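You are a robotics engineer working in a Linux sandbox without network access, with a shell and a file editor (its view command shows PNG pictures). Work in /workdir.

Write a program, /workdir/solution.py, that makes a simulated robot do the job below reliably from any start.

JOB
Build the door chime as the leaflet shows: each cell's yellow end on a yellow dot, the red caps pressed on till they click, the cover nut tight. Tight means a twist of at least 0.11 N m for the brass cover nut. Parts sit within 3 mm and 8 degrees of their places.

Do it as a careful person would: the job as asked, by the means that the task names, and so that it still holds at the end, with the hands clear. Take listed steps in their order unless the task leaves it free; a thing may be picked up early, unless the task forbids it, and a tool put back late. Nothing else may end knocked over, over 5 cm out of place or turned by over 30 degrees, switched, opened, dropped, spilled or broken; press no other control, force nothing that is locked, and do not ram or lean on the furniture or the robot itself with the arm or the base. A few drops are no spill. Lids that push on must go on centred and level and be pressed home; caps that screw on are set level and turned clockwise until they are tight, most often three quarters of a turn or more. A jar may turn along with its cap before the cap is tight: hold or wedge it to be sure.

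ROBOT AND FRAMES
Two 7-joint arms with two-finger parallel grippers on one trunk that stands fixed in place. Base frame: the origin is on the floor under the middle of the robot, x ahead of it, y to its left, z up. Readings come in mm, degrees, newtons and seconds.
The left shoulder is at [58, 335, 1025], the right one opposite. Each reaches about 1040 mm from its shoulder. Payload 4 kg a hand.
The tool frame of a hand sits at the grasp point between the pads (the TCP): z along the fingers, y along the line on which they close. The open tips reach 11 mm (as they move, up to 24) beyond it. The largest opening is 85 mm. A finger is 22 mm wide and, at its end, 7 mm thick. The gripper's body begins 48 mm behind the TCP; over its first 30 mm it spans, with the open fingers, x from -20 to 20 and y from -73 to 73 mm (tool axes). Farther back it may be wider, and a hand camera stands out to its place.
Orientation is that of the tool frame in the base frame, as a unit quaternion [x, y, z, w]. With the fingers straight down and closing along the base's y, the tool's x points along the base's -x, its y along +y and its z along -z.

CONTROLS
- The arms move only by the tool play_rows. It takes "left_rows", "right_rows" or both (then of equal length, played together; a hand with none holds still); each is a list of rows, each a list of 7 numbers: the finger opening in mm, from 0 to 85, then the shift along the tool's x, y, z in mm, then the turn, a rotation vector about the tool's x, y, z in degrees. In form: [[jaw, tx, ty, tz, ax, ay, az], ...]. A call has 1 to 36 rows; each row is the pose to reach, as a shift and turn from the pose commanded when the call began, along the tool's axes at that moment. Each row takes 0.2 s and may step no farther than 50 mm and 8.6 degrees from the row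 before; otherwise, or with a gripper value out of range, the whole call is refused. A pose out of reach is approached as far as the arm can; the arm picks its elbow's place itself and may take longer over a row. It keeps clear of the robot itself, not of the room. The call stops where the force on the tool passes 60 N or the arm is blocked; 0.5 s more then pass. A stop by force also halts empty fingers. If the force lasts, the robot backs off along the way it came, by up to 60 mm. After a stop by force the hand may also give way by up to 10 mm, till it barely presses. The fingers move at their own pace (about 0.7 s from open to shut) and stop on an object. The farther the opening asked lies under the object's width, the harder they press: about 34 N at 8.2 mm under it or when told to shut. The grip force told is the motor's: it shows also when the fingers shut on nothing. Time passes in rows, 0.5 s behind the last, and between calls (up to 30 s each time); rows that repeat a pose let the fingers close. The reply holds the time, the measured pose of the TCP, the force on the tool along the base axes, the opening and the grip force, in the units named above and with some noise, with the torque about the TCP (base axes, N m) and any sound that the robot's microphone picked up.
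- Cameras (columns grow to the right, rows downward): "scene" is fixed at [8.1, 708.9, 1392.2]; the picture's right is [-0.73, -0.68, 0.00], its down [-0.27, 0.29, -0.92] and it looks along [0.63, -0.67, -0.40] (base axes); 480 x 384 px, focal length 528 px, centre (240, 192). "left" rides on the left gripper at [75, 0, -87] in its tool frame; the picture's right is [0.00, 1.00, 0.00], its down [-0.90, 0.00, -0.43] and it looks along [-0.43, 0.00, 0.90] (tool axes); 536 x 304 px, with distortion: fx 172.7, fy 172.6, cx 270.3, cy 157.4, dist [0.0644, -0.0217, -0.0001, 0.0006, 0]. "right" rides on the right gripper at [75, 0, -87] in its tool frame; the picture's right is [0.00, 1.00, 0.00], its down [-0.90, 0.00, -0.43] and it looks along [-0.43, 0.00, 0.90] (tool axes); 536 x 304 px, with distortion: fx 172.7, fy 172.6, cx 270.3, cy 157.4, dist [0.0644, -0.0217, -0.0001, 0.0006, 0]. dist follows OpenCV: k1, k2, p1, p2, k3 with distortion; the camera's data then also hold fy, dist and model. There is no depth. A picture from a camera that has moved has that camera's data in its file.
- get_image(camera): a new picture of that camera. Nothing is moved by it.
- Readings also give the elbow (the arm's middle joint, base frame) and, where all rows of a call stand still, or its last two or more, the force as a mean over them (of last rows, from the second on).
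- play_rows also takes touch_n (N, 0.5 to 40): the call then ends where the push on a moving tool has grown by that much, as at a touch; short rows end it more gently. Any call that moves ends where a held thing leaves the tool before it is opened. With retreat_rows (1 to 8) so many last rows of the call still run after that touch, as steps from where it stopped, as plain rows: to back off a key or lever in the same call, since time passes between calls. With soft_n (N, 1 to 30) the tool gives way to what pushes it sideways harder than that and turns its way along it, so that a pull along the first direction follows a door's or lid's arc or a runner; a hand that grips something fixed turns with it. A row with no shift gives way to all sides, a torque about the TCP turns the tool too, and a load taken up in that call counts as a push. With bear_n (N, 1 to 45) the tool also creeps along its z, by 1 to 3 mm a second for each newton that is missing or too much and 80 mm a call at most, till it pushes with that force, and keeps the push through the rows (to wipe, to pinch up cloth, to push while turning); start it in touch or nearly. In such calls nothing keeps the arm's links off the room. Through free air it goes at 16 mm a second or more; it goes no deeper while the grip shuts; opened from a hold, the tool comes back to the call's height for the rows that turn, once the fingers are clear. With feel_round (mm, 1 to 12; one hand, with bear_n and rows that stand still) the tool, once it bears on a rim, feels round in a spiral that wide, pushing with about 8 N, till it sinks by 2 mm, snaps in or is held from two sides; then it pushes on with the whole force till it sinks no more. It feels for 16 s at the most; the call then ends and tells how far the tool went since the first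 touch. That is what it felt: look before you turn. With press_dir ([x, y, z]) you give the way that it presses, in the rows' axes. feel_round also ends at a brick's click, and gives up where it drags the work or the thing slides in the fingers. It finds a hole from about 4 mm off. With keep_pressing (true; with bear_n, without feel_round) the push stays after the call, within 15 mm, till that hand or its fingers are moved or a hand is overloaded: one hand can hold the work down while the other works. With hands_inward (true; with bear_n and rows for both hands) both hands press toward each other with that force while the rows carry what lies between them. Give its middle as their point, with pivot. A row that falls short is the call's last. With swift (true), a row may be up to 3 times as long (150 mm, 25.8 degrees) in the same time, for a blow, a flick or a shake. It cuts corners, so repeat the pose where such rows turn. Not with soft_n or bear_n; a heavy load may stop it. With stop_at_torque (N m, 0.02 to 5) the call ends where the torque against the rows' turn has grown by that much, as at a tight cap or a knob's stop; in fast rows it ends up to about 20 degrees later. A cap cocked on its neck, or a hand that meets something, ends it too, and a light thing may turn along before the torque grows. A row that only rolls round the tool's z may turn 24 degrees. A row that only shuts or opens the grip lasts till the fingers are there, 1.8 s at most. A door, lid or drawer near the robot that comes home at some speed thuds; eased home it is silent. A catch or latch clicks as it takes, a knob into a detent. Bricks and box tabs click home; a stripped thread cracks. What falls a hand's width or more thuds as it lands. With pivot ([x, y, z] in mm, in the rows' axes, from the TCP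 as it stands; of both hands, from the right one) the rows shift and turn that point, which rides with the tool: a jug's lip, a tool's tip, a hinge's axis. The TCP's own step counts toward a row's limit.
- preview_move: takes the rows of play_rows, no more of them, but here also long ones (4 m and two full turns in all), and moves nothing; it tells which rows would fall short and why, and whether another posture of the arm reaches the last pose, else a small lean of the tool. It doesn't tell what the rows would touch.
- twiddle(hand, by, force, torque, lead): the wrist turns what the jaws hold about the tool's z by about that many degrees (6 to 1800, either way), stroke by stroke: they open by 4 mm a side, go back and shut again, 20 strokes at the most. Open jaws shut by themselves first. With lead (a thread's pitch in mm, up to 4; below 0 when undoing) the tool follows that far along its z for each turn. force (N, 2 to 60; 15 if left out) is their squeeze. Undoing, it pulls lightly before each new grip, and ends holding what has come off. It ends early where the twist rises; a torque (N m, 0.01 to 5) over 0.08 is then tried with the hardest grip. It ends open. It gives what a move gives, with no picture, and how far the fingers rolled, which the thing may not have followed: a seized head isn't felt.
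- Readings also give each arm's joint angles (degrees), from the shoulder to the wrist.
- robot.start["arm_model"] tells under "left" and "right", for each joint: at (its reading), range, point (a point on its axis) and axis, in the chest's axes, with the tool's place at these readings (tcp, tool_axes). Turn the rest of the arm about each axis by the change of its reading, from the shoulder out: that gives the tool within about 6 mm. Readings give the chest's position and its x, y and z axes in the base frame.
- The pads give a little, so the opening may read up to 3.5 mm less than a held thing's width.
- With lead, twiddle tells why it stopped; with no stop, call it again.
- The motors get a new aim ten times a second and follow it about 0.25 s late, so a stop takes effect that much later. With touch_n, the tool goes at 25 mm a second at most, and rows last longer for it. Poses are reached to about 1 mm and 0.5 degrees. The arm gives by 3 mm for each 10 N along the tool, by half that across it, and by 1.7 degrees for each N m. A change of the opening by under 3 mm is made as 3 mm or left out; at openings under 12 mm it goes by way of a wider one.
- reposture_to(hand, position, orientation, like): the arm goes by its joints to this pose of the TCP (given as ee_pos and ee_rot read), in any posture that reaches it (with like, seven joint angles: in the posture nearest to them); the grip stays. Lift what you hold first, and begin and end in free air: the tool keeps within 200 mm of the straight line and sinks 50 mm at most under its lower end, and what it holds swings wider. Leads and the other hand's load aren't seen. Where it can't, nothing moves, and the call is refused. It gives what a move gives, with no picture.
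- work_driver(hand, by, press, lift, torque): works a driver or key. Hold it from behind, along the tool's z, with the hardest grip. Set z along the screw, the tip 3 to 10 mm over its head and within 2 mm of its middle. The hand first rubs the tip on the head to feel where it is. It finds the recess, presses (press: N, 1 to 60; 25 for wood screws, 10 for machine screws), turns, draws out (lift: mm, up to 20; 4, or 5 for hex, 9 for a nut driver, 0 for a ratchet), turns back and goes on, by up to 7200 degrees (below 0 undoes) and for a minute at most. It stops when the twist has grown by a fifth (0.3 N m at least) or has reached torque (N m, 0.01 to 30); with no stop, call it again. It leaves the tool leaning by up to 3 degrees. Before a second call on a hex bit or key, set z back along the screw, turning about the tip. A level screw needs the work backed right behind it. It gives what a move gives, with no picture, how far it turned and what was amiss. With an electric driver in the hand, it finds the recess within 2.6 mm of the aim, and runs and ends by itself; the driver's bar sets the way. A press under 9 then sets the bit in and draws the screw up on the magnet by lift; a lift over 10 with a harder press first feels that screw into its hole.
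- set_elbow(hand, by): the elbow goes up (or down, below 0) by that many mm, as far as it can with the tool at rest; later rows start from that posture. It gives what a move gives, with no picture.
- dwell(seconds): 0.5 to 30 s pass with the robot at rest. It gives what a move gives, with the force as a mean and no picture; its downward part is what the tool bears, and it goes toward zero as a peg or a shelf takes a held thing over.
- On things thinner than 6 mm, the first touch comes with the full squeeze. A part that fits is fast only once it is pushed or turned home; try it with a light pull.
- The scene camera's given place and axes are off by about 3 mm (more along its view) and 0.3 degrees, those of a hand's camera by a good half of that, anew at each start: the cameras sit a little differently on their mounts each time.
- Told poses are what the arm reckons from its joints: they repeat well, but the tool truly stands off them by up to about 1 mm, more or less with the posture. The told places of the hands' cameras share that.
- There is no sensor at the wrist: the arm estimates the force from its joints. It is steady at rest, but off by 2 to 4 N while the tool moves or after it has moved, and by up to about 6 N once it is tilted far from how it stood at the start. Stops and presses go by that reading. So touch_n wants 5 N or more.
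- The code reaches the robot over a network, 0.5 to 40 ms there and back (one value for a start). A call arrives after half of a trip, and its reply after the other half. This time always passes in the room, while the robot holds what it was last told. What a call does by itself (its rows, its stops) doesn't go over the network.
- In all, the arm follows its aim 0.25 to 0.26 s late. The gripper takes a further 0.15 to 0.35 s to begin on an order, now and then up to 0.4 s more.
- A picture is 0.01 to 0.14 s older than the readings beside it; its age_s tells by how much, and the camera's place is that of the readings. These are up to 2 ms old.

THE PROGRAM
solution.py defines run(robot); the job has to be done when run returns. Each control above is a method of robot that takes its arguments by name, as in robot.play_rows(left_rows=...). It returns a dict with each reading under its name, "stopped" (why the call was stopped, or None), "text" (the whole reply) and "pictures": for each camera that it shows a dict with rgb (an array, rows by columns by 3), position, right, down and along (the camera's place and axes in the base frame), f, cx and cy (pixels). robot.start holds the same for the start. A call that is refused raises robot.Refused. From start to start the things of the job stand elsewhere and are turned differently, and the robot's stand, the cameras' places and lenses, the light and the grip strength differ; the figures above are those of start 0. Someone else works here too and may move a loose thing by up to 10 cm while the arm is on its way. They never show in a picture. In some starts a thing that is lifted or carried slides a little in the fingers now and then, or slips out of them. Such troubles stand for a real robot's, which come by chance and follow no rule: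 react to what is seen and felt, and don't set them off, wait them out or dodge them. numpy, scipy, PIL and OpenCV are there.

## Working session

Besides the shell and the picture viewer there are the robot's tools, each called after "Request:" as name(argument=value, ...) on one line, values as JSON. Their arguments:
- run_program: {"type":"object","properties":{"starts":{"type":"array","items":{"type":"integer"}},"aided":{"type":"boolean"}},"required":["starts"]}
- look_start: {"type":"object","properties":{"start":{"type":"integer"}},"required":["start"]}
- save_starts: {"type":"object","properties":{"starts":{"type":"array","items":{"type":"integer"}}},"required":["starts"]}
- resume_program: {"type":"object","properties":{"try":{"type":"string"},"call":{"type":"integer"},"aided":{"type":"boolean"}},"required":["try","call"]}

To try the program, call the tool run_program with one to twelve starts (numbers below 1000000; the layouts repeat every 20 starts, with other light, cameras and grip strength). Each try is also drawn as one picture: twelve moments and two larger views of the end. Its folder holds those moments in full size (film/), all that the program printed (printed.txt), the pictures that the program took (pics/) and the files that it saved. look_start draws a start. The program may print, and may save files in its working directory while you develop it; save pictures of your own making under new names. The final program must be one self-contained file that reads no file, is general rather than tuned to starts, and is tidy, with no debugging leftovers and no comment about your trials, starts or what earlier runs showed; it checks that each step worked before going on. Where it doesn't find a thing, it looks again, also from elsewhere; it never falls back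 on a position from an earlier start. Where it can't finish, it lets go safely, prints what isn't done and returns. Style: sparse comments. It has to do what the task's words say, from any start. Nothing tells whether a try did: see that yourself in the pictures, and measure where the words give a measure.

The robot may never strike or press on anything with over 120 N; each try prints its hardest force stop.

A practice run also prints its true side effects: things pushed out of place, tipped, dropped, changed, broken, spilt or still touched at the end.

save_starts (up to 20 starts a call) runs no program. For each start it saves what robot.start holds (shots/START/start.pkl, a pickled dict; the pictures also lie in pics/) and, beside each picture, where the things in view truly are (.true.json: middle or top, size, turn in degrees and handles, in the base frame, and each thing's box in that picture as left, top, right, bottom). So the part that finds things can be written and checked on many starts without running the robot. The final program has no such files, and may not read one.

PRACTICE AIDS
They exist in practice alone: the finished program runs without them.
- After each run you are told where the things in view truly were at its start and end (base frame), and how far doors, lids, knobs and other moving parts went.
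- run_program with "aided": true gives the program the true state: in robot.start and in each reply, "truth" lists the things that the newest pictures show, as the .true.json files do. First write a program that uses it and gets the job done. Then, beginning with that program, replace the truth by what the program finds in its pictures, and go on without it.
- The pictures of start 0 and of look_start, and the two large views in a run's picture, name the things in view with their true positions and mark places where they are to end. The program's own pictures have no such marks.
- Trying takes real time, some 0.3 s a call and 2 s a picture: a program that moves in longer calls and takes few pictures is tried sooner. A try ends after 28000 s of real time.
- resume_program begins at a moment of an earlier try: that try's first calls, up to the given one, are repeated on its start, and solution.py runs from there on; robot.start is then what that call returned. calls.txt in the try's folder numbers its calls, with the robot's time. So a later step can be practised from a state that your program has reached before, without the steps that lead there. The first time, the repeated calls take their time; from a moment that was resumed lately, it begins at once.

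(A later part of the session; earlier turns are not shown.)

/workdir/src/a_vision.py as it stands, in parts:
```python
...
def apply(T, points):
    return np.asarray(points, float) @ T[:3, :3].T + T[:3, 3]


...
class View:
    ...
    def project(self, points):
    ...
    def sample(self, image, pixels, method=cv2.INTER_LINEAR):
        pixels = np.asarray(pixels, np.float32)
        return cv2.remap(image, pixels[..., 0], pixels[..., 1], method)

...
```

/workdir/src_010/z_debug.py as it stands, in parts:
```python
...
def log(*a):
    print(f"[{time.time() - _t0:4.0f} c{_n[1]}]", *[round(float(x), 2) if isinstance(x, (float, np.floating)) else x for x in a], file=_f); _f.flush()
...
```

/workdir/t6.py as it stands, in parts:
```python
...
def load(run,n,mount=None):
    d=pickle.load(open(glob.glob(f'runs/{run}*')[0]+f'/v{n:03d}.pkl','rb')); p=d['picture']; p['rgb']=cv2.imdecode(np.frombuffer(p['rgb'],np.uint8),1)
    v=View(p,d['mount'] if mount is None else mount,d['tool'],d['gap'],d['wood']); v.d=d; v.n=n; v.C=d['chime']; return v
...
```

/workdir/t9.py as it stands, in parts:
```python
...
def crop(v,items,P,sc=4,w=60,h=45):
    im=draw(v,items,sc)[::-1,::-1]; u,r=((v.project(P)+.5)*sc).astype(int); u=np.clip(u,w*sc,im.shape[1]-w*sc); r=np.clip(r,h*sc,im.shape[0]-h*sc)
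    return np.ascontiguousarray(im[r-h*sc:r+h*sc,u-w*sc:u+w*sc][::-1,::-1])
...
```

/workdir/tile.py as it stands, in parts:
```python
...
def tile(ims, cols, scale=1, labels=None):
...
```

```bash
cd /workdir && cat > sm.sh <<'EOF'
#!/bin/bash
# sm.sh RUN : compact summary
grep -E "\] (STEP|held|DOWN|STALL|PRESSED|SLIPPED|NOT PLACED|PUT BACK|not seen|plan|chime|seen|mount)|heard|left the tool|TWIDDLE|blocked|passes|force stop" runs/$1/log.txt | sed -E 's/^\[ *[0-9]+ (c[0-9]+)\] /\1 /; s/ +/ /g; s/err \[[^]]*\]//; s/-0\. /0 /g; s/ 0\. / 0 /g' | cut -c1-${2:-150}
EOF
chmod +x sm.sh; ./sm.sh 011_start17; sed -n '/offer cell/,$p' runs/011_start17/log.txt | cut -c1-200 | head -30;  ./sm.sh 011_start7 | grep -E "DOWN|PRESS|held"
```

```text
c14 mount right [ 1.99 0.23 -0.53 -0.03 -0.02 -0.03] [524.02 15.34 905.7 0 0. -89.84] [0.9620689655172414, 0.9923664122137404, 0.9657534246575342, 0.9
c36 mount left [ 0.51 1.03 -0.8 -0.06 -0.02 -0.03] [524.65 16.23 905.3 0 0 -90. ] [0.9508771929824561, 0.9689922480620154, 0.8819444444444444, 0.92932
c45 STEP cells
c45 plan cell left 0.62 [-242.4 -12.98 5.4 ] [ 0 0. 27.5 0 0. 0 ]
c47 seen [-0.43 -0.12 0 0. 0 0.01] [0.9206349206349206]
c53 chime [-0.33 -0.32 0.04] 0.98 332 [0.06 0.04 0.03] 0.27
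c53 held [ 0.61 0.68 0 0 0 0 ] 0.76 31 [0.17 0.13 0 0. 0 0. ] True
c58 DOWN cell (0, 0) [0.39 0.54 1.4 ]
c64 PRESSED 20 3.3 [-0.1 0.9 1.8] 0
c67 PRESSED 38 3.3 [-0.8 -0.4 3.8] 0
[ 120 c53]   view 20 left offer cell
[ 120 c53] chime [-0.33 -0.32  0.04] 0.98 332 [0.06 0.04 0.03] 0.27
[ 120 c53] held [ 0.61  0.68 -0.   -0.    0.   -0.  ] 0.76 31 [0.17 0.13 0.   0.   0.   0.  ] True
[ 122 c54]     l at [-71.24  -1.28  57.6 ] yaw 0 tilt 0.0 err [ 0.09 -0.26  0.7 ] F [-0.3  1.5  0.4] gap 14.4 27.1 j7 151 spl 13  
[ 123 c55]     l at [-71.53  -0.48  53.1 ] yaw 0 tilt 0.1 err [-0.21  0.54 -0.8 ] F [-0.2  0.5  0.7] gap 14.4 27.2 j7 151 spl 13  
[ 124 c56]     l at [-71.34  -2.08  51.3 ] yaw 0 tilt 0.1 err [-0.02 -1.06 -0.1 ] F [-0.6  0.7  0.2] gap 14.4 27.7 j7 151 spl 13  
[ 125 c57]     l at [-71.43  -1.08  49.2 ] yaw -0 tilt 0.0 err [-0.11 -0.06 -0.2 ] F [ 0.3  0.1 -0.5] gap 14.4 27.7 j7 151 spl 13  
[ 129 c58]     l at [-70.93  -0.48  40.3 ] yaw 0 tilt 0.5 err [0.39 0.54 7.4 ] F [-0.1 -1.2 12.3] gap 14.0 27.4 j7 150 spl 14 {'touch_n': 25} 
[ 129 c58] DOWN cell (0, 0) [0.39 0.54 1.4 ]
[ 130 c59]     l at [-70.93  -0.48  40.2 ] yaw 0 tilt 0.5 err [ 0.   0.  -0.1] F [0.5 0.4 1.4] gap 14.0 26.5 j7 150 spl 14  
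[ 132 c60]     l at [-70.93  -0.48  40.3 ] yaw 0 tilt 0.5 err [0.   0.   0.05] F [0.5 0.4 0.9] gap 18.0 0.0 j7 150 spl 14  
[ 133 c61]     l at [-70.73  -0.58  63.4 ] yaw 0 tilt 0.5 err [ 0.2  -0.1   0.43] F [ 0.3 -0.1  0.2] gap 18.0 0.1 j7 150 spl 15  
[ 134 c62]   view 21 left placed cell
[ 135 c63]     l at [-72.03  -0.38  63.1 ] yaw 0 tilt 0.3 err [-0.03 -0.38 -0.1 ] F [-0.1 -0.2  0.2] gap 0.0 25.9 j7 150 spl 14  
[ 139 c64]     l at [-71.83  -0.58  52.5 ] yaw 0 tilt 0.5 err [ 0.17 -0.58 15.64] F [-0.9 -0.1  1.8] gap 0.0 25.6 j7 151 spl 12 {'touch_n': 20} stopped in row 11 (left hand): TOUCH
[ 139 c64] PRESSED 20 3.3 [-0.1  0.9  1.8] 0
[ 140 c65]     l at [-71.93   0.82  62.1 ] yaw -0 tilt 0.4 err [ 0.07  0.82 -1.1 ] F [ 0.6 -0.4  0.2] gap 0.0 26.1 j7 151 spl 13  
[ 142 c66]     l at [-72.03   0.62  63.3 ] yaw -0 tilt 0.4 err [-0.03  0.62  0.1 ] F [ 0.3 -0.2 -0.3] gap 0.0 26.0 j7 151 spl 13  
[ 147 c67]     l at [-73.03   0.72  52.5 ] yaw -0 tilt 0.9 err [-1.03  0.72 23.14] F [ 0.4 -0.8  3.8] gap 0.0 25.9 j7 151 spl 14 {'touch_n': 38} stopped in row 14 (left hand): TOUCH
[ 147 c67] PRESSED 38 3.3 [-0.8 -0.4  3.8] 0
[ 149 c68]     l at [-72.13  -0.18  61.7 ] yaw -0 tilt 0.8 err [-0.13 -0.18 -1.5 ] F [ 0.1 -0.5  0.2] gap 0.0 25.6 j7 151 spl 15  
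[ 153 c69]     l at [-242.21 -101.66  180.8 ] yaw 164 tilt 0.5 err [0.34 0.54 0.77] F [-0.2  0.2  0.1] gap 0.0 25.9 j7 9 spl -20  
[ 158 c70]     l at [-412.58 -204.83  216.4 ] yaw -32 tilt 0.2 err [ 0.45 -0.54  0.33] F [0.5 1.  0. ] gap 0.0 25.7 j7 -133 spl 33  
[ 159 c71]     l at [-429.39 -213.92  219.7 ] yaw -16 tilt 0.5 err [-0.12  0.1   0.2 ] F [0.4 1.  0.9] gap 0.0 25.9 j7 -145 spl 33  
c56 held [ 0.98 0.65 0 0 0 0 ] 0.61 27 [0.18 0.14 0 0. 0 0. ] True
c61 DOWN cell (0, 0) [ 0.34 -0.06 0.6 ]
c67 PRESSED 20 0.3 [-1.1 1.6 1.9] 0
c77 held [ 1.92 0.29 0 0 0 0 ] 0.63 24 [0.2 0.11 0 0. 0 0. ] True
c82 DOWN cell (0, 0) [0.66 0.57 0.4 ]
c88 PRESSED 20 -0.1 [-2.4 4.7 17.7] 0
c98 held [ 0.48 0.67 0 0 0 0 ] 0.79 30 [0.18 0.13 0 0. 0 0. ] True
c103 DOWN cell (0, 0) [0.77 0.27 2.6 ]
c109 PRESSED 20 3.6 [-1.2 0.3 0.8] 0
c112 PRESSED 38 2.9 [-1.6 2.3 0.5] 0
```

```bash
cd /workdir && grep "placed cell" runs/011_start7/log.txt; cat > t17.py <<'EOF'
from t9 import *
ims=[]
for run,n,x in (('011_start17',21,-72),('011_start17',20,-72),('011_start7',22,-72),('011_start7',25,-44),('011_start7',28,-16),('011_start7',27,-16)):
    v=load(run,n); print(v.d['tag']); ims.append(crop(v,[],apply(v.C,[x,0,18]),6,50,55))
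cv2.imwrite('mine/o.png',tile(ims,3,1))
EOF
python3 t17.py; ls runs/011_start17/film
```

```text
[ 141 c65]   view 21 left placed cell
[ 180 c86]   view 24 left placed cell
[ 215 c107]   view 27 left placed cell
placed cell
offer cell
hover cell
hover cell
00_0s.png
01_16s.png
02_22s.png
03_33s.png
04_46s.png
05_53s.png
06_65s.png
07_70s.png
08_97s.png
09_109s.png
10_118s.png
11_131s.pngTraceback (most recent call last):
  File "/workdir/t17.py", line 4, in <module>
    v=load(run,n); print(v.d['tag']); ims.append(crop(v,[],apply(v.C,[x,0,18]),6,50,55))
  File "/workdir/t6.py", line 7, in load
    d=pickle.load(open(glob.glob(f'runs/{run}*')[0]+f'/v{n:03d}.pkl','rb')); p=d['picture']; p['rgb']=cv2.imdecode(np.frombuffer(p['rgb'],np.uint8),1)
                  ~~~~^^^^^^^^^^^^^^^^^^^^^^^^^^^^^^^^^^^^^^^^^^^^^^^^^^^^
FileNotFoundError: [Errno 2] No such file or directory: 'runs/011_start7/v028.pkl'
```

View /workdir/mine/o.png

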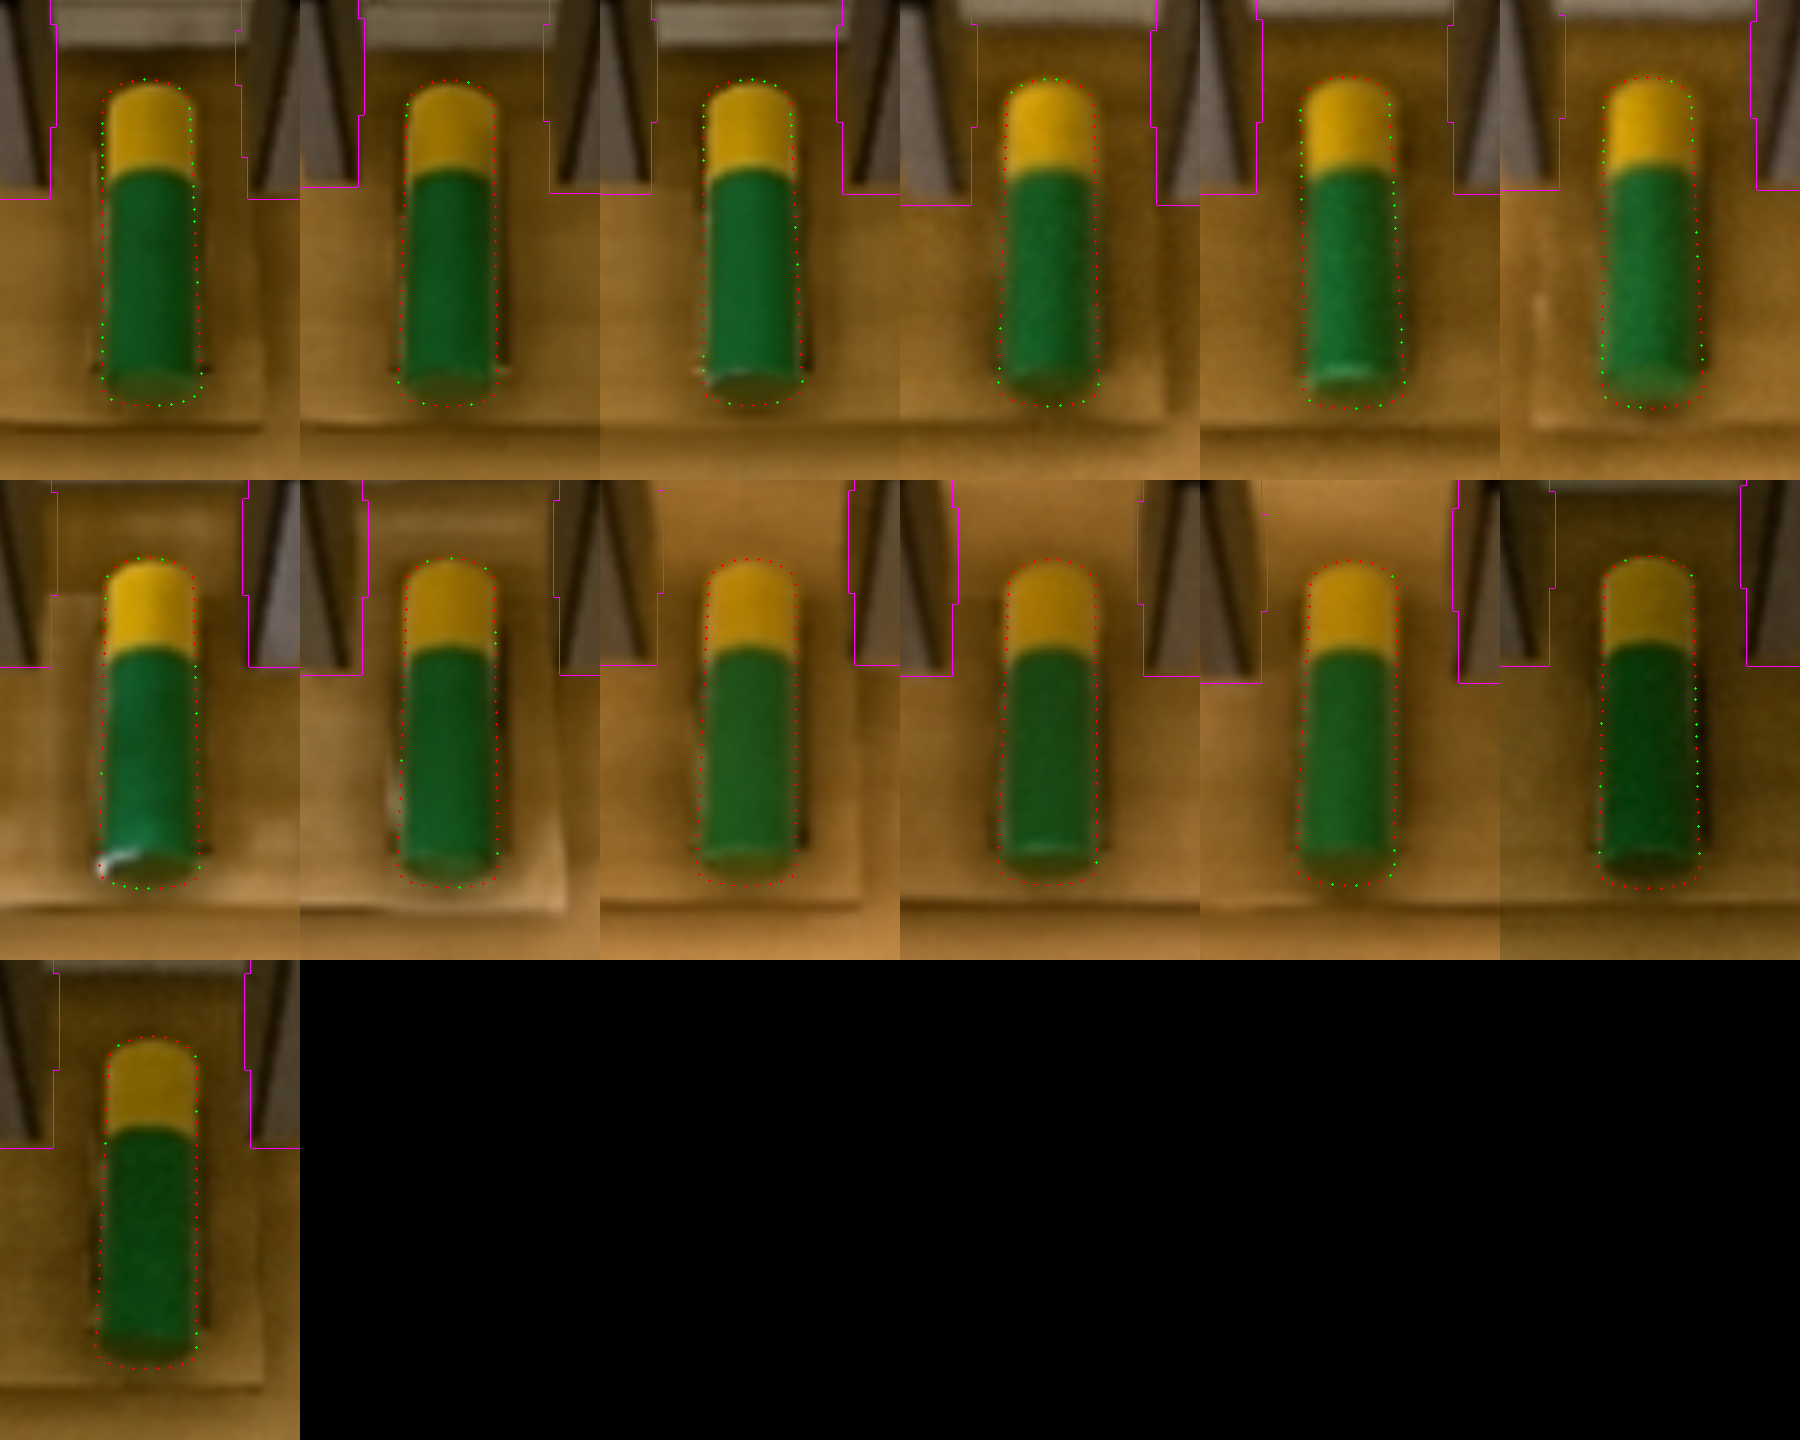

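```bash
cd /workdir && cat > t17.py <<'EOF'
from t9 import *
ims=[]
for run,n,x,y in (('011_start17',21,-72,0),('011_start17',20,-72,0),('011_start7',24,-44,0),('011_start7',27,-16,0),('011_start17',2,-40,0),('011_start17',3,-40,0)):
    v=load(run,n); print(v.d['tag']); ims.append(crop(v,[],apply(v.C,[x,y,18]),5,50,55))
cv2.imwrite('mine/o.png',tile(ims,3,1))
EOF
python3 t17.py
```

```text
placed cell
offer cell
placed cell
placed cell
```

View /workdir/mine/o.png

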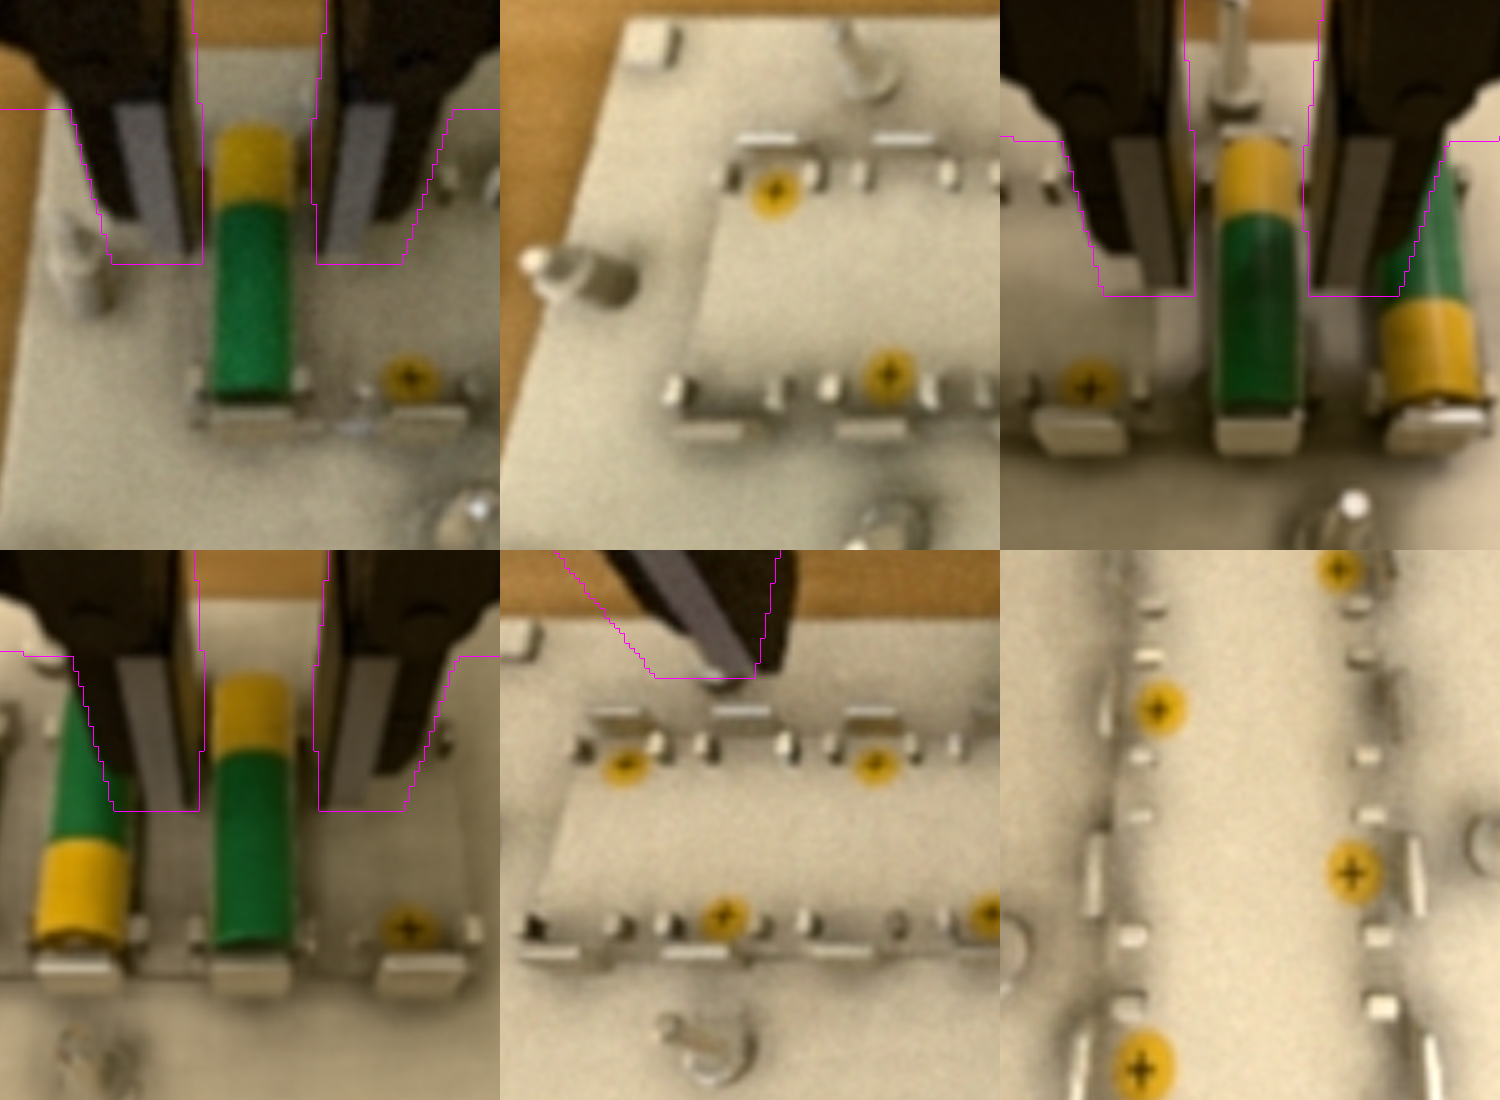

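```bash
cd /workdir && ./sm.sh 011_start9 110 | grep -v -E "seen|mount" | sed -E 's/ True$//; s/\[0\.[0-9]+ 0\.[0-9 .]+\]//' | awk '{printf "%s%s", ($2=="plan"||$2=="STEP"?"\n":" | "), $0}' | sed -E 's/\| c[0-9]+ /| /g' | grep -v "^c[0-9]* STEP" | cut -c1-900
```

```text
c45 plan cell left 0.13 [-201.76 51.81 5.4 ] [ 0 0. 27.5 0 0. 0 ] | chime [-0.19 0.21 0 ] 0.97 327  0.37 | held [ 0.93 0.41 0 0 0 0 ] 0.66 25  | DOWN cell (0, 0) [ 0.53 0.15 -0.1 ] | PRESSED 20 -0.7 [-1.3 2.6 19.9] 0
c65 plan cell left 6.14 [-291.4 44.7 5.4] [ 0 0. 27.5 0 0. 0 ] | chime  0.98 333 [0.06 0.04 0.03] 0.16 | held [ 1.6 0.72 0 0 0 0 ] 0.59 29  | DOWN cell (0, 0)  | PRESSED 20 -0.6 [-0.8 1.7 18.8] 0
c86 plan cell left 0.16 [-158.63 55.69 5.4 ] [ 0 0. 27.5 0 0. 0 ] | chime [-0.65 -0.42 -0.07] 0.98 332  0.17 | held [ 0.57 0.37 0 0 0 0 ] 0.67 26  | DOWN cell (0, 0) [ 0.48 -0.04 1.1 ] | PRESSED 20 -0.6 [-3.2 4.3 19.3] 0
c109 plan cell right 10.17 [-247.61 49.29 5.4 ] [ 0 0. 27.5 0 0. 0 ] | chime [ 0.26 0.22 -0.02] 0.97 334  -0.02 | held [ 1.37 -0.25 0 0. 0 0. ] 0.67 24  | DOWN cell (0, 0) [-0.21 0.91 -0.1 ] | PRESSED 20 -0.1 [ 0 -1.6 2.4] 0
c132 plan clamp right 6.06 [251.06 -79.22 12. ] [ 0 0. 25.5 0 0. 180. ] | chime [-1.3 -0.47 -0.03] 1.0 242  -0.03 | held [-0.88 0.22 0 -0.01 -0.01 -0.18] 0.85 118  | DOWN clamp (0, 0) 
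c149 plan coil right 0.55 [176.79 82.71 0 ] [ 0 0. 40.58 0 0. 0 ] | chime [-0.32 -0.16 -0.01] 0.99 314  -0.11 | held [ 0.38 0.03 0 0 0 0. ] 0.46 33  | STALL coil (0, 0)  | chime [ 0.64 -0.91 -0.28] 1.0 317  -0.16 | held [-0.03 0.15 0 0 0 0. ] 0.45 32  | STALL coil (0, 0) [ 0.26 -0.36 5.7 ] | chime [ 0.53 -0.18 -0.15] 0.99 316  -0.08 | held [-0.17 0.08 0 0 0 0 ] 0.46 33  | STALL coil (-1, 0)  | chime [ 0.03 -1.18 -0.42] 0.98 316  -0.21 | held [ 0.89 -0.01 0 0 0 0. ] 0.46 33  | STALL coil (1, 0) [ 0.08 -1.06 5.7 ] | chime [ 1.49 -1.16 -0.14] 0.99 318  -0.13 | held [-0.22 0 0 0 0 0. ] 0.5 36  | STALL coil (0, 1) [-0.03 -0.1 7.2 ] | chime [ 0.5 -0.61 -0.25] 0.99 317  -0.21 | held [ 0.03 0.07 0 0 0 0. ] 0.51 37  | STALL coil (0, -1) [ 0.49 -0.73 5.6 ] | PUT BACK coil
c213 plan coil right 0.58 [171.97 91.06 0 ] [ 0 0. 40.58 0 0. 0 ] | chime [ 0.48 -1.18 -0.51] 0.99 315  -0.1 | held [ 0.01 0.14 0 0 0 0. ] 0.51 36  | STALL coil (0, 0)  | chime [ 6.75 -11.42 -5.15] 1.0 328  -0.08 | chime [-0.11 -0.22 0.01] 0.98 310  -0.13 | held [0 0.23 0 0 0 0. ] 0.39 27  | STALL coil (0, 0) [ 0.45 -0.58 5.8 ] | chime [ 1.16 -0.55 -0.14] 1.0 318  -0.13 | held [-0.29 0.15 0 0 0 0 ] 0.57 41  | STALL coil (-1, 0)  | chime [ 0.82 -4.87 -1.81] 0.98 314  -0.14 | held [ 0.18 0.17 0 0 0 0 ] 0.53 39  | STALL coil (1, 0) [-0.76 0.31 7.5 ] | chime [ 0.7 -1.26 -0.74] 0.99 314  -0.07 | held [ 0.55 0.14 0 0 0 0. ] 0.48 36  | STALL coil (0, 1) [-0.38 -0.91 5.7 ] | chime [ 0.35 -0.47 -0.05] 1.0 319  -0.05 | held [-0.13 0.06 0 0 0 0 ] 0.51 38  | STALL coil (0, -1)  | PUT BACK coil
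c279 plan coil right 0.88 [143.67 134.28 0 ] [ 0 0. 40.58 0 0. 0 ] | chime [ 2.11 -3.58 -1.45] 0.99 318  -0.13 | held [ 0.24 -0.07 0 0. 0 0 ] 0.43 30  | STALL coil (0, 0) [ 0.8 -0.45 8.2 ] | chime [ 5.15 -9.99 -4.63] 0.99 326  -0.17 | chime [-0.03 0 0 ] 0.98 310  -0.08 | held [-0.16 0.04 0 0 0 0. ] 0.44 31  | STALL coil (0, 0) [ 0.46 -0.81 6.3 ] | chime [ 0.76 -0.73 -0.28] 0.99 317  -0.14 | held [-0.16 0.13 0 0 0 0 ] 0.51 36  | STALL coil (-1, 0) [ 0.63 -0.71 5.9 ] | chime [-0.15 -0.22 -0.11] 0.99 314  -0.12 | held [ 0.32 0.02 0 0 0 0. ] 0.47 34  | DOWN coil (1, 0) [-0.08 -0.07 -0.2 ]
c325 plan grommet right 0.04 [-223.7 -68.66 0 ] [ 0 0. 25.5 0 0. 0 ] | chime [-0.87 -0.04 0.04] 0.99 275  -0.18 | held [ 0.13 0.12 0 0 0 0 ] 0.92 12  | DOWN grommet (0, 0) [ 0.19 -0.14 -0.4 ]
c343 plan grommet right 0.04 [-179.31 -20.71 0 ] [ 0 0. 25.5 0 0. 0 ] | chime [-0.3 -0.05 0.08] 0.99 268  -0.21 | held [-0.36 0.11 0 0 0 0 ] 0.77 10  | DOWN grommet (0, 0) [-0.17 0.46 -0.1 ]
c360 plan grommet right 0.04 [-238.3 -37.75 0 ] [ 0 0. 25.5 0 0. 0 ] | chime [-0.38 0.04 0.02] 1.0 255  -0.11 | held [-0.15 0.08 0 0 0 0 ] 0.92 12  | DOWN grommet (0, 0) [-0.06 0.21 -0.9 ]
c377 plan grommet right 84.17 [-40.47 -65.38 0 ] [ -5.21 1.4 27.36 -1.7 -12.93 -14.94] | chime [-1.06 0.3 -0.09] 0.99 205  -0.23 | held [ 0.72 0.07 0 0 0 0 ] 0.75 9  | STALL grommet (0, 0) [-0.02 0.85 19.5 ] | chime [-0.21 -0.24 -0.05] 0.99 209  -0.23 | held [ 0.68 0.19 0 0 0 0 ] 1.0 15  | DOWN grommet (0, 0) [ 0.14 0.46 -0.8 ]
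c403 plan long bar right 6.6 [215.33 124.1 12. ] [ 0 0. 22.5 0 0. 180. ] | chime [ 0.16 -0.32 -0.17] 0.99 199  -0.1 | held [-0.46 0.18 -0.58 0.03 0.07 0.11] 0.63 131  | DOWN long bar (0, 0) [ 0.12 -0.24 1.92]
c420 plan short bar right 6.62 [226.95 76.41 12. ] [ 0 0. 22.5 0 0. 180. ] | chime [-0.12 0.19 0.01] 0.99 133  -0.09 | held [-0.91 -0.14 -0.96 0.01 -0.19 -0.3 ] 0.62 111  | DOWN short bar (0, 0) 
c437 plan cap right 0.05 [-152.46 -58.53 0 ] [ 0 0. 25.5 0 0. 0 ] | chime [ 0.1 -0.6 0 ] 0.99 176  -0.2 | held [-0.52 0.31 0 0 0 0 ] 0.85 17  False | PUT BACK cap
c450 plan cap right 0.05 [-133.07 -115.2 0 ] [ 0 0. 25.5 0 0. 0 ] | chime [-0.38 -0.06 -0.02] 0.99 133  -0.08 | held [ 0.1 0.2 0 0 0 0. ] 0.63 12  | DOWN cap (0, 0)  | r at [-56.26 45.02 63.3 ] yaw -1 tilt 0.6  F [ 6.61 -4.72 35.2 ] gap 0.0 22.7 j7 144 spl 21 {'touch_n': 3 | PRESSED 38 -0.7 [-6.4 -5. 35.2] 1
c471 plan cap right 0.05 [-152.38 -55.64 0 ] [ 0 0. 25.5 0 0. 0 ] | chime [-0.01 0.1 0.01] 0.98 92  -0.08 | held [-0.34 0.23 0 0 0 0 ] 0.8 16  | r at [56.51 45.49 54. ] yaw -1 tilt 0.3  F [3.93 0.12 6.6 ] gap 14.1 23.5 j7 158 spl 13 {'touch_n': 14} h | DOWN cap (0, 0)  | PRESSED 38 0.0 [ 0.3 -1.8 3.3] 2
c491 plan cap left 4.05 [-307.84 -107.01 0 ] [ 0 0. 25.5 0 0. 0 ] | chime [-0.24 0.1 0.07] 0.99 136  0.27 | held [-0.53 0.07 0 0 0 0 ] 0.94 16  False | PUT BACK cap
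c504 plan cap left 0.05 [-375.54 -95.94 0 ] [ 0 0. 25.5 0 0. 0 ] | chime [-0.18 0.03 -0.01] 0.97 140  0.25 | held [ 0.29 0.08 0 0 0 0 ] 0.89 16  False | PUT BACK cap
c516 plan cap left 0.05 [-374.98 -96.27 0 ] [ 0 0. 25.5 0 0. 0 ] | chime [-0.17 0 0.01] 0.98 143  0.13 | held [ 0 0.19 0 0 0 0 ] 0.94 16  False | PUT BACK cap
c528 plan cap left 0.06 [-306.42 -106.93 0 ] [ 0 0. 25.5 0 0. 0 ] | chime [ 0.32 0.16 0 ] 1.0 148  0.37 | held [-0.28 0.15 0 0 0 0 ] 0.88 14  | DOWN cap (0, 0)  | l at [-39.74 -45.17 63.5 ] yaw -2 tilt 0.8  F [-6.14 -8.17 31.9 ] gap 0.0 22.9 j7 126 spl 6 {'touch_n': 3 | PRESSED 38 -0.5 [-6.1 8.2 31.9] 1
c548 plan cap left 42.78 [-375.42 -95.99 0 ] [ 0 0. 25.5 0 0. 0 ] | chime [-0.21 0.37 -0.02] 0.99 132  0.25 | held [ 0.23 0.12 0 0 0 0 ] 0.84 16  False | PUT BACK cap
c560 plan cap left 42.67 [-375.17 -95.27 0 ] [ 0 0. 25.5 0 0. 0 ] | chime [ 0.55 -0.19 0 ] 1.0 174  0.26 | held [-0.05 0.14 0 0 0 0 ] 0.94 17  | DOWN cap (0, 0)  | l at [ 40.39 -44.55 63.5 ] yaw -1 tilt 0.5  F [-5.75 -5.24 28.9 ] gap 0.0 22.7 j7 120 spl 4 {'touch_n': 3 | PRESSED 38 -0.5 [-3.4 7. 28.9] 2
c583 plan cover right 6.59 [149.86 307.67 0 ] [-5. 0 64.72 0 0. 0 ] | chime [-0.39 1.98 0.27] 0.88 23  0.03 | chime [-0.09 1.17 -0.03] 0.93 25  0.01 | chime [-0.37 0.51 -0.07] 1.0 19 [0.7 1.45 0.75] 0.01 | chime [-0.27 0.13 -0.06] 1.0 18 [0.68 1.44 0.72] 0.0 | chime [-0.23 1.19 -0.18] 0.93 25  0.02 | PUT BACK cover
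```

```bash
cd /workdir && ./sm.sh 011_start11 110 | grep -v -E "mount|chime" | sed -E 's/ True$//; s/\[0\.[0-9]+ 0\.[0-9 .]+\]//' | awk '{printf "%s%s", ($2=="plan"||$2=="STEP"?"\n":" | "), $0}' | sed -E 's/\| c[0-9]+ /| /g' | grep -v "^c[0-9]* STEP" | cut -c1-500; sed -n '/STEP long bar/,$p' runs/011_start11/log.txt | head -20 | cut -c1-220
```

```text
c47 plan cell left 0.03 [-340.18 47.07 5.4 ] [ 0 0. 27.5 0 0. 0 ] | seen [-0.88 -0.54 0 0. 0 0.41] [0.967741935483871] | held [ 0.4 0.33 0 0 0 0 ] 0.74 29  | DOWN cell (0, 0) [ 0.62 0.11 -0.6 ] | PRESSED 20 -0.3 [-0.6 1.3 2.7] 0
c67 plan cell left 6.02 [-294.94 48.72 5.4 ] [ 0 0. 27.5 0 0. 0 ] | seen [-1.64 0.39 0 0. 0 0.19] [0.9682539682539683] | held [-0.57 0.1 0 0 0 0 ] 0.85 28  | DOWN cell (0, 0)  | PRESSED 20 -0.3 [-0.9 0.9 2.5] 0
c88 plan cell left 0.04 [-250.44 49.23 5.4 ] [ 0 0. 27.5 0 0. 0 ] | seen [-1.21 1.6 0 0 0 -0.13] [0.8888888888888888] | held [ 0.54 0.51 0 0 0 0 ] 0.74 28  | DOWN cell (0, 0) [ 0.98 0.49 -0.5 ] | PRESSED 20 -0.7 [-4.2 4.4 18.1] 0
c109 plan cell left 6.04 [-204.72 49.48 5.4 ] [ 0 0. 27.5 0 0. 0 ] | seen [ 0.07 2.65 0 0 0 -0.68] [0.8888888888888888] | held [-0.84 0.14 0 0 0 0 ] 0.79 27  | DOWN cell (0, 0) [ 0.81 0.47 -0.4 ] | PRESSED 20 -0.9 [-1.9 1.6 17.9] 0
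c130 plan clamp right 10.19 [254.09 -84.52 12. ] [ 0 0. 25.5 0 0. 180. ] | seen [ 0.12 -0.37 0 0 0 -0.03] [0.9392265193370166] | held [ 0.4 -0.67 0 0.03 -0.09 -0.11] 0.96 126  | DOWN clamp (0, 0) [ 0.13 0.15 -0.2 ]
c148 plan coil right 1.12 [188.65 96.3 0 ] [ 0 0. 40.58 0 0. 180. ] | seen [-0.63 -0.29 0 0 0 0.29] [0.6914893617021277] | held [-0.27 0.12 0 0 0 0 ] 0.42 31  | STALL coil (0, 0) [-0.14 -0.68 6.4 ] | held [-0.05 -0.06 0 0 0 0 ] 0.4 29  | STALL coil (0, 0) [-0.1 -0.23 4.8 ] | held [-0.23 -0.03 0 0. 0 0. ] 0.39 28  | DOWN coil (-1, 0) [ 0.46 -0.2 -0.5 ]
c183 plan grommet right 0.02 [-199.34 -79.56 0 ] [ 0 0. 25.5 0 0. 0 ] | seen [ 1.76 -1.69 0 0 0 0. ] [1.0] | held [ 0.55 0.03 0 0 0 0 ] 1.0 13  | DOWN grommet (0, 0) [-0.39 -0.03 -0.3 ]
c200 plan grommet right 0.02 [-150.71 -7.77 0 ] [ 0 0. 25.5 0 0. 0 ] | seen [ 1.98 -1.45 0 0 0 0 ] [1.0] | held [ 0.08 -0.02 0 0 0 0 ] 0.93 13  | DOWN grommet (0, 0) [-0.18 -0.21 -0.4 ]
c217 plan grommet left 4.02 [-311.77 -22.97 0 ] [ 0 0. 25.5 0 0. 0 ] | seen [-0.33 -0.87 0 0. 0 0. ] [1.0] | held [ 0.88 0.15 0 0 0 0. ] 0.93 13  | DOWN grommet (0, 0) [ 0.27 0.49 -0.5 ]
c236 plan grommet left 0.02 [-228.84 -41.45 0 ] [ 0 0. 25.5 0 0. 0 ] | seen [0.42 1.87 0 0. 0 0. ] [1.0] | held [-0.1 0.16 0 0 0 0. ] 0.92 12  | DOWN grommet (0, 0) [ 0.54 0.56 -1.3 ]
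c253 plan long bar right 10.2 [265.6 17.91 12. ] [ 0 0. 22.5 0 0. 180. ] | not seen
c267 plan long bar right 6.21 [265.88 18.13 12. ] [ 0 0. 22.5 0 0. 180. ] | not seen
c279 plan long bar right 6.21 [265.32 18.09 12. ] [ 0 0. 22.5 0 0. 180. ] | not seen
c292 plan long bar right 6.21 [264.08 17.22 12. ] [ 0 0. 22.5 0 0. 180. ] | not seen
[ 510 c253] STEP long bar
[ 510 c253] plan long bar right 10.2 [265.6   17.91  12.  ] [  0.    0.   22.5   0.    0.  180. ]
[ 513 c254]     l at [-427.31 -166.9   218.1 ] yaw 33 tilt 0.2 err [-0.46 -0.6  -1.7 ] F [ 0.81 -0.79  1.7 ] gap 17.6 0.2 j7 141 spl 60  
[ 516 c255]     r at [265.67  17.77  61.8 ] yaw -96 tilt 0.1 err [ 0.08 -0.15 -0.2 ] F [ 0.51 -1.49  0.6 ] gap 30.1 0.0 j7 87 spl 2  
[ 516 c256]   view 53 right hover long bar
[ 516 c256] not seen
[ 519 c257]     r at [  0.14 -20.07 129.2 ] yaw -0 tilt 0.3 err [ 0.14 -0.07 -0.8 ] F [ 0.82 -1.79 -0.4 ] gap 84.8 0.1 j7 139 spl 50  
[ 520 c258]   view 54 right hover long bar
[ 520 c259]     r at [  0.34 -19.97 129.5 ] yaw -0 tilt 0.2 err [0. 0. 0.] F [ 0.72 -1.79 -0.4 ] gap 84.8 0.1 j7 139 spl 49 ELBOW 
[ 522 c260]     r at [169.94  -9.08 129.6 ] yaw -18 tilt 0.1 err [-0.06  0.92 -0.4 ] F [-0.28 -2.1   0.  ] gap 84.8 0.1 j7 146 spl 28  
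[ 523 c261]   view 55 right hover long bar
[ 524 c262]     r at [290.15  -9.99 129.9 ] yaw -35 tilt 0.0 err [ 0.15  0.01 -0.1 ] F [-1.19 -1.31  1.4 ] gap 84.8 0.1 j7 148 spl 17  
[ 525 c263]   view 56 right hover long bar
[ 527 c264]     r at [279.66 130.01 180.3 ] yaw -33 tilt 24.9 err [-0.34  0.01  0.3 ] F [ 1.22 -1.79 -0.3 ] gap 84.8 0.0 j7 133 spl 14  
[ 528 c265]   view 57 right hover long bar
[ 529 c266]     r at [189.86 129.92 179.8 ] yaw -23 tilt 24.9 err [-0.14 -0.08 -0.2 ] F [-1.7  -0.02 -0.3 ] gap 84.8 0.2 j7 132 spl 21  
[ 530 c267]   view 58 right hover long bar
[ 531 c267] stock long bar [([486.0, -348.0], [0.7, 0.7])]
[ 531 c267] plan long bar right 6.21 [265.88  18.13  12.  ] [  0.    0.   22.5   0.    0.  180. ]
[ 537 c268]     r at [266.07  18.17  61.6 ] yaw -95 tilt 0.2 err [ 0.19  0.04 -0.4 ] F [-0.69 -0.71  0.4 ] gap 30.4 0.0 j7 87 spl 5  
```

```bash
cd /workdir && grep -E "view .*(coil|stall)|STALL|DOWN coil" runs/011_start11/log.txt | cut -c1-100; sed -n '/STEP coil/,/STEP gr/p' runs/011_start11/log.txt | grep -E "touch_n|w [0-9]" -A2 | cut -c10-200 | head -30; grep -E "view .*(stall|placed coil)|STALL coil" runs/011_start9/log.txt | sed -E 's/^\[[^]]*\] +//' | tr '\n' ';'
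```

```text
[ 302 c150]   view 34 right hover coil
[ 312 c156]   view 35 right offer coil
[ 323 c161] STALL coil (0, 0) [-0.14 -0.68  6.4 ]
[ 323 c162]   view 36 right stall
[ 330 c165]   view 37 right offer coil
[ 341 c170] STALL coil (0, 0) [-0.1  -0.23  4.8 ]
[ 342 c171]   view 38 right stall
[ 347 c174]   view 39 right offer coil
[ 357 c179] DOWN coil (-1, 0) [ 0.46 -0.2  -0.5 ]
[ 366 c183]   view 40 right placed coil
0]   view 34 right hover coil
0] seen [-0.63 -0.29 -0.    0.   -0.    0.29] [0.6914893617021277]
1]     r at [188.51  96.76  57.5 ] yaw -33 tilt 0.1 err [-0.24 -0.23 -0.08] F [-0.1 -0.5  0.8] gap 36.0 0.1 j7 140 spl 8  
2]     r at [188.61  97.56  40.1 ] yaw -33 tilt 0.2 err [-0.14  0.57 -0.48] F [ 0.1 -0.9  1.1] gap 36.0 0.0 j7 140 spl 9 {'touch_n': 7} 
3]     r at [188.61  97.56  40.3 ] yaw -33 tilt 0.3 err [-0.07  0.29 -0.04] F [ 0.  -0.6  1.6] gap 26.9 23.4 j7 140 spl 8  
4]     r at [188.51  97.36  52.2 ] yaw -33 tilt 0.2 err [-0.14 -0.06 -0.12] F [-0.59 -2.3  -1.9 ] gap 26.9 24.1 j7 140 spl 8  

6]   view 35 right offer coil
6] chime [-0.23 -0.01  0.38] 0.99 316 [0.06 0.04 0.03] 0.18
6] held [-0.27  0.12 -0.   -0.   -0.    0.  ] 0.42 31 [0.14 0.23 0.   0.   0.   0.  ] True

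8]     r at [89.75  0.15 62.  ] yaw 0 tilt 0.3 err [-0.13  0.02 -0.3 ] F [ 0.59 -1.7   0.4 ] gap 26.9 23.7 j7 155 spl 28  
9]     r at [89.75  0.05 59.8 ] yaw 0 tilt 0.3 err [-0.13 -0.08 -0.  ] F [-0.61 -1.9   1.  ] gap 26.9 23.6 j7 155 spl 28  
0]     r at [89.95  0.05 57.6 ] yaw 0 tilt 0.3 err [ 0.07 -0.08 -0.2 ] F [-0.4 -0.8  0.5] gap 26.9 23.6 j7 155 spl 28  
1]     r at [89.75 -0.55 54.7 ] yaw 0 tilt 0.1 err [-0.14 -0.68  9.4 ] F [ 0.99 -3.5   0.7 ] gap 26.9 23.9 j7 155 spl 28 {'touch_n': 12} stopped in row 7 (right hand): TOUCH
1] STALL coil (0, 0) [-0.14 -0.68  6.4 ]
2]   view 36 right stall
3]     r at [90.25  0.65 61.5 ] yaw 0 tilt 0.2 err [0.5 1.2 0.2] F [-0.7 -0.7 -2.1] gap 26.9 23.7 j7 155 spl 28  
4]     r at [ -0.11  40.67 100.  ] yaw -0 tilt 0.1 err [-0.11  0.67  0.  ] F [ 2.2  -0.81 -1.4 ] gap 26.9 23.3 j7 146 spl 33  
5]   view 37 right offer coil
5] chime [ 0.8  -0.96 -0.54] 0.99 319 [0.06 0.04 0.03] 0.1
5] held [-0.05 -0.06 -0.    0.   -0.    0.  ] 0.4 29 [0.14 0.17 0.   0.   0.   0.  ] True

0]     r at [89.85 -0.14 53.1 ] yaw -0 tilt 0.3 err [-0.1  -0.23  7.8 ] F [ 1.71 -1.29 -0.6 ] gap 26.9 24.0 j7 154 spl 30 {'touch_n': 12} stopped in row 7 (right hand): TOUCH
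0] STALL coil (0, 0) [-0.1  -0.23  4.8 ]
1]   view 38 right stall
2]     r at [89.44  0.56 61.2 ] yaw -0 tilt 0.3 err [-0.4  0.7 -0.1] F [ 0.01 -2.1  -2.4 ] gap 26.9 23.9 j7 154 spl 29  
3]     r at [ 0.1  40.43 99.9 ] yaw -0 tilt 0.5 err [ 0.1   0.43 -0.1 ] F [ 1.61 -1.39  1.2 ] gap 26.9 23.2 j7 145 spl 35  
4]   view 39 right offer coil
4] chime [ 0.21 -0.15 -0.16] 0.99 317 [0.06 0.04 0.03] 0.18
STALL coil (0, 0) [0.14 0.31 7.5 ];view 36 right stall;STALL coil (0, 0) [ 0.26 -0.36  5.7 ];view 38 right stall;STALL coil (-1, 0) [0.54 0.38 7.7 ];view 40 right stall;STALL coil (1, 0) [ 0.08 -1.06  5.7 ];view 42 right stall;STALL coil (0, 1) [-0.03 -0.1   7.2 ];view 44 right stall;STALL coil (0, -1) [ 0.49 -0.73  5.6 ];view 46 right stall;STALL coil (0, 0) [0.49 0.16 7.8 ];view 49 right stall;STALL coil (0, 0) [ 0.45 -0.58  5.8 ];view 52 right stall;STALL coil (-1, 0) [0.86 0.59 7.9 ];view 54 right stall;STALL coil (1, 0) [-0.76  0.31  7.5 ];view 56 right stall;STALL coil (0, 1) [-0.38 -0.91  5.7 ];view 58 right stall;STALL coil (0, -1) [0.85 0.27 7.5 ];view 60 right stall;STALL coil (0, 0) [ 0.8  -0.45  8.2 ];view 63 right stall;STALL coil (0, 0) [ 0.46 -0.81  6.3 ];view 66 right stall;STALL coil (-1, 0) [ 0.63 -0.71  5.9 ];view 68 right stall;view 70 right placed coil;view 82 right stall;
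```

```bash
cd /workdir && cat > t17.py <<'EOF'
from t9 import *
ims=[]
for run,n in (('011_start9',36),('011_start9',38),('011_start9',40),('011_start9',42),('011_start9',70),('011_start11',36),('011_start11',38),('011_start11',40)):
    v=load(run,n); print(v.d['tag']); ims.append(crop(v,[],apply(v.C,[90,-12,18]),5,45,50))
cv2.imwrite('mine/o.png',tile(ims,4,1))
V=[old for old in ()]
ims=[]
for run,n in (('011_start9',2),('011_start9',3),('011_start9',4),('011_start9',5),('011_start11',2),('011_start11',3),('011_start11',4),('011_start11',5)):
    v=load(run,n,load(run,6).d['mount']); C=load(run,6).C
    X,Y=np.meshgrid(np.arange(60,120,.125),np.arange(35,-35,-.125)); P=apply(C,np.dstack([X,Y,X*0+15]))
    im=v.sample(v.rgb,v.project(P),cv2.INTER_CUBIC)[...,::-1].clip(0,255).astype(np.uint8).copy()
    cv2.rectangle(im,(int((76-60)*8),int(15*8)),(int((104-60)*8),int(55*8)),(0,0,255),1); ims.append(im)
cv2.imwrite('mine/p.png',tile(ims,4,.9))
EOF
python3 t17.py >/dev/null
```

```text
(no output)
```

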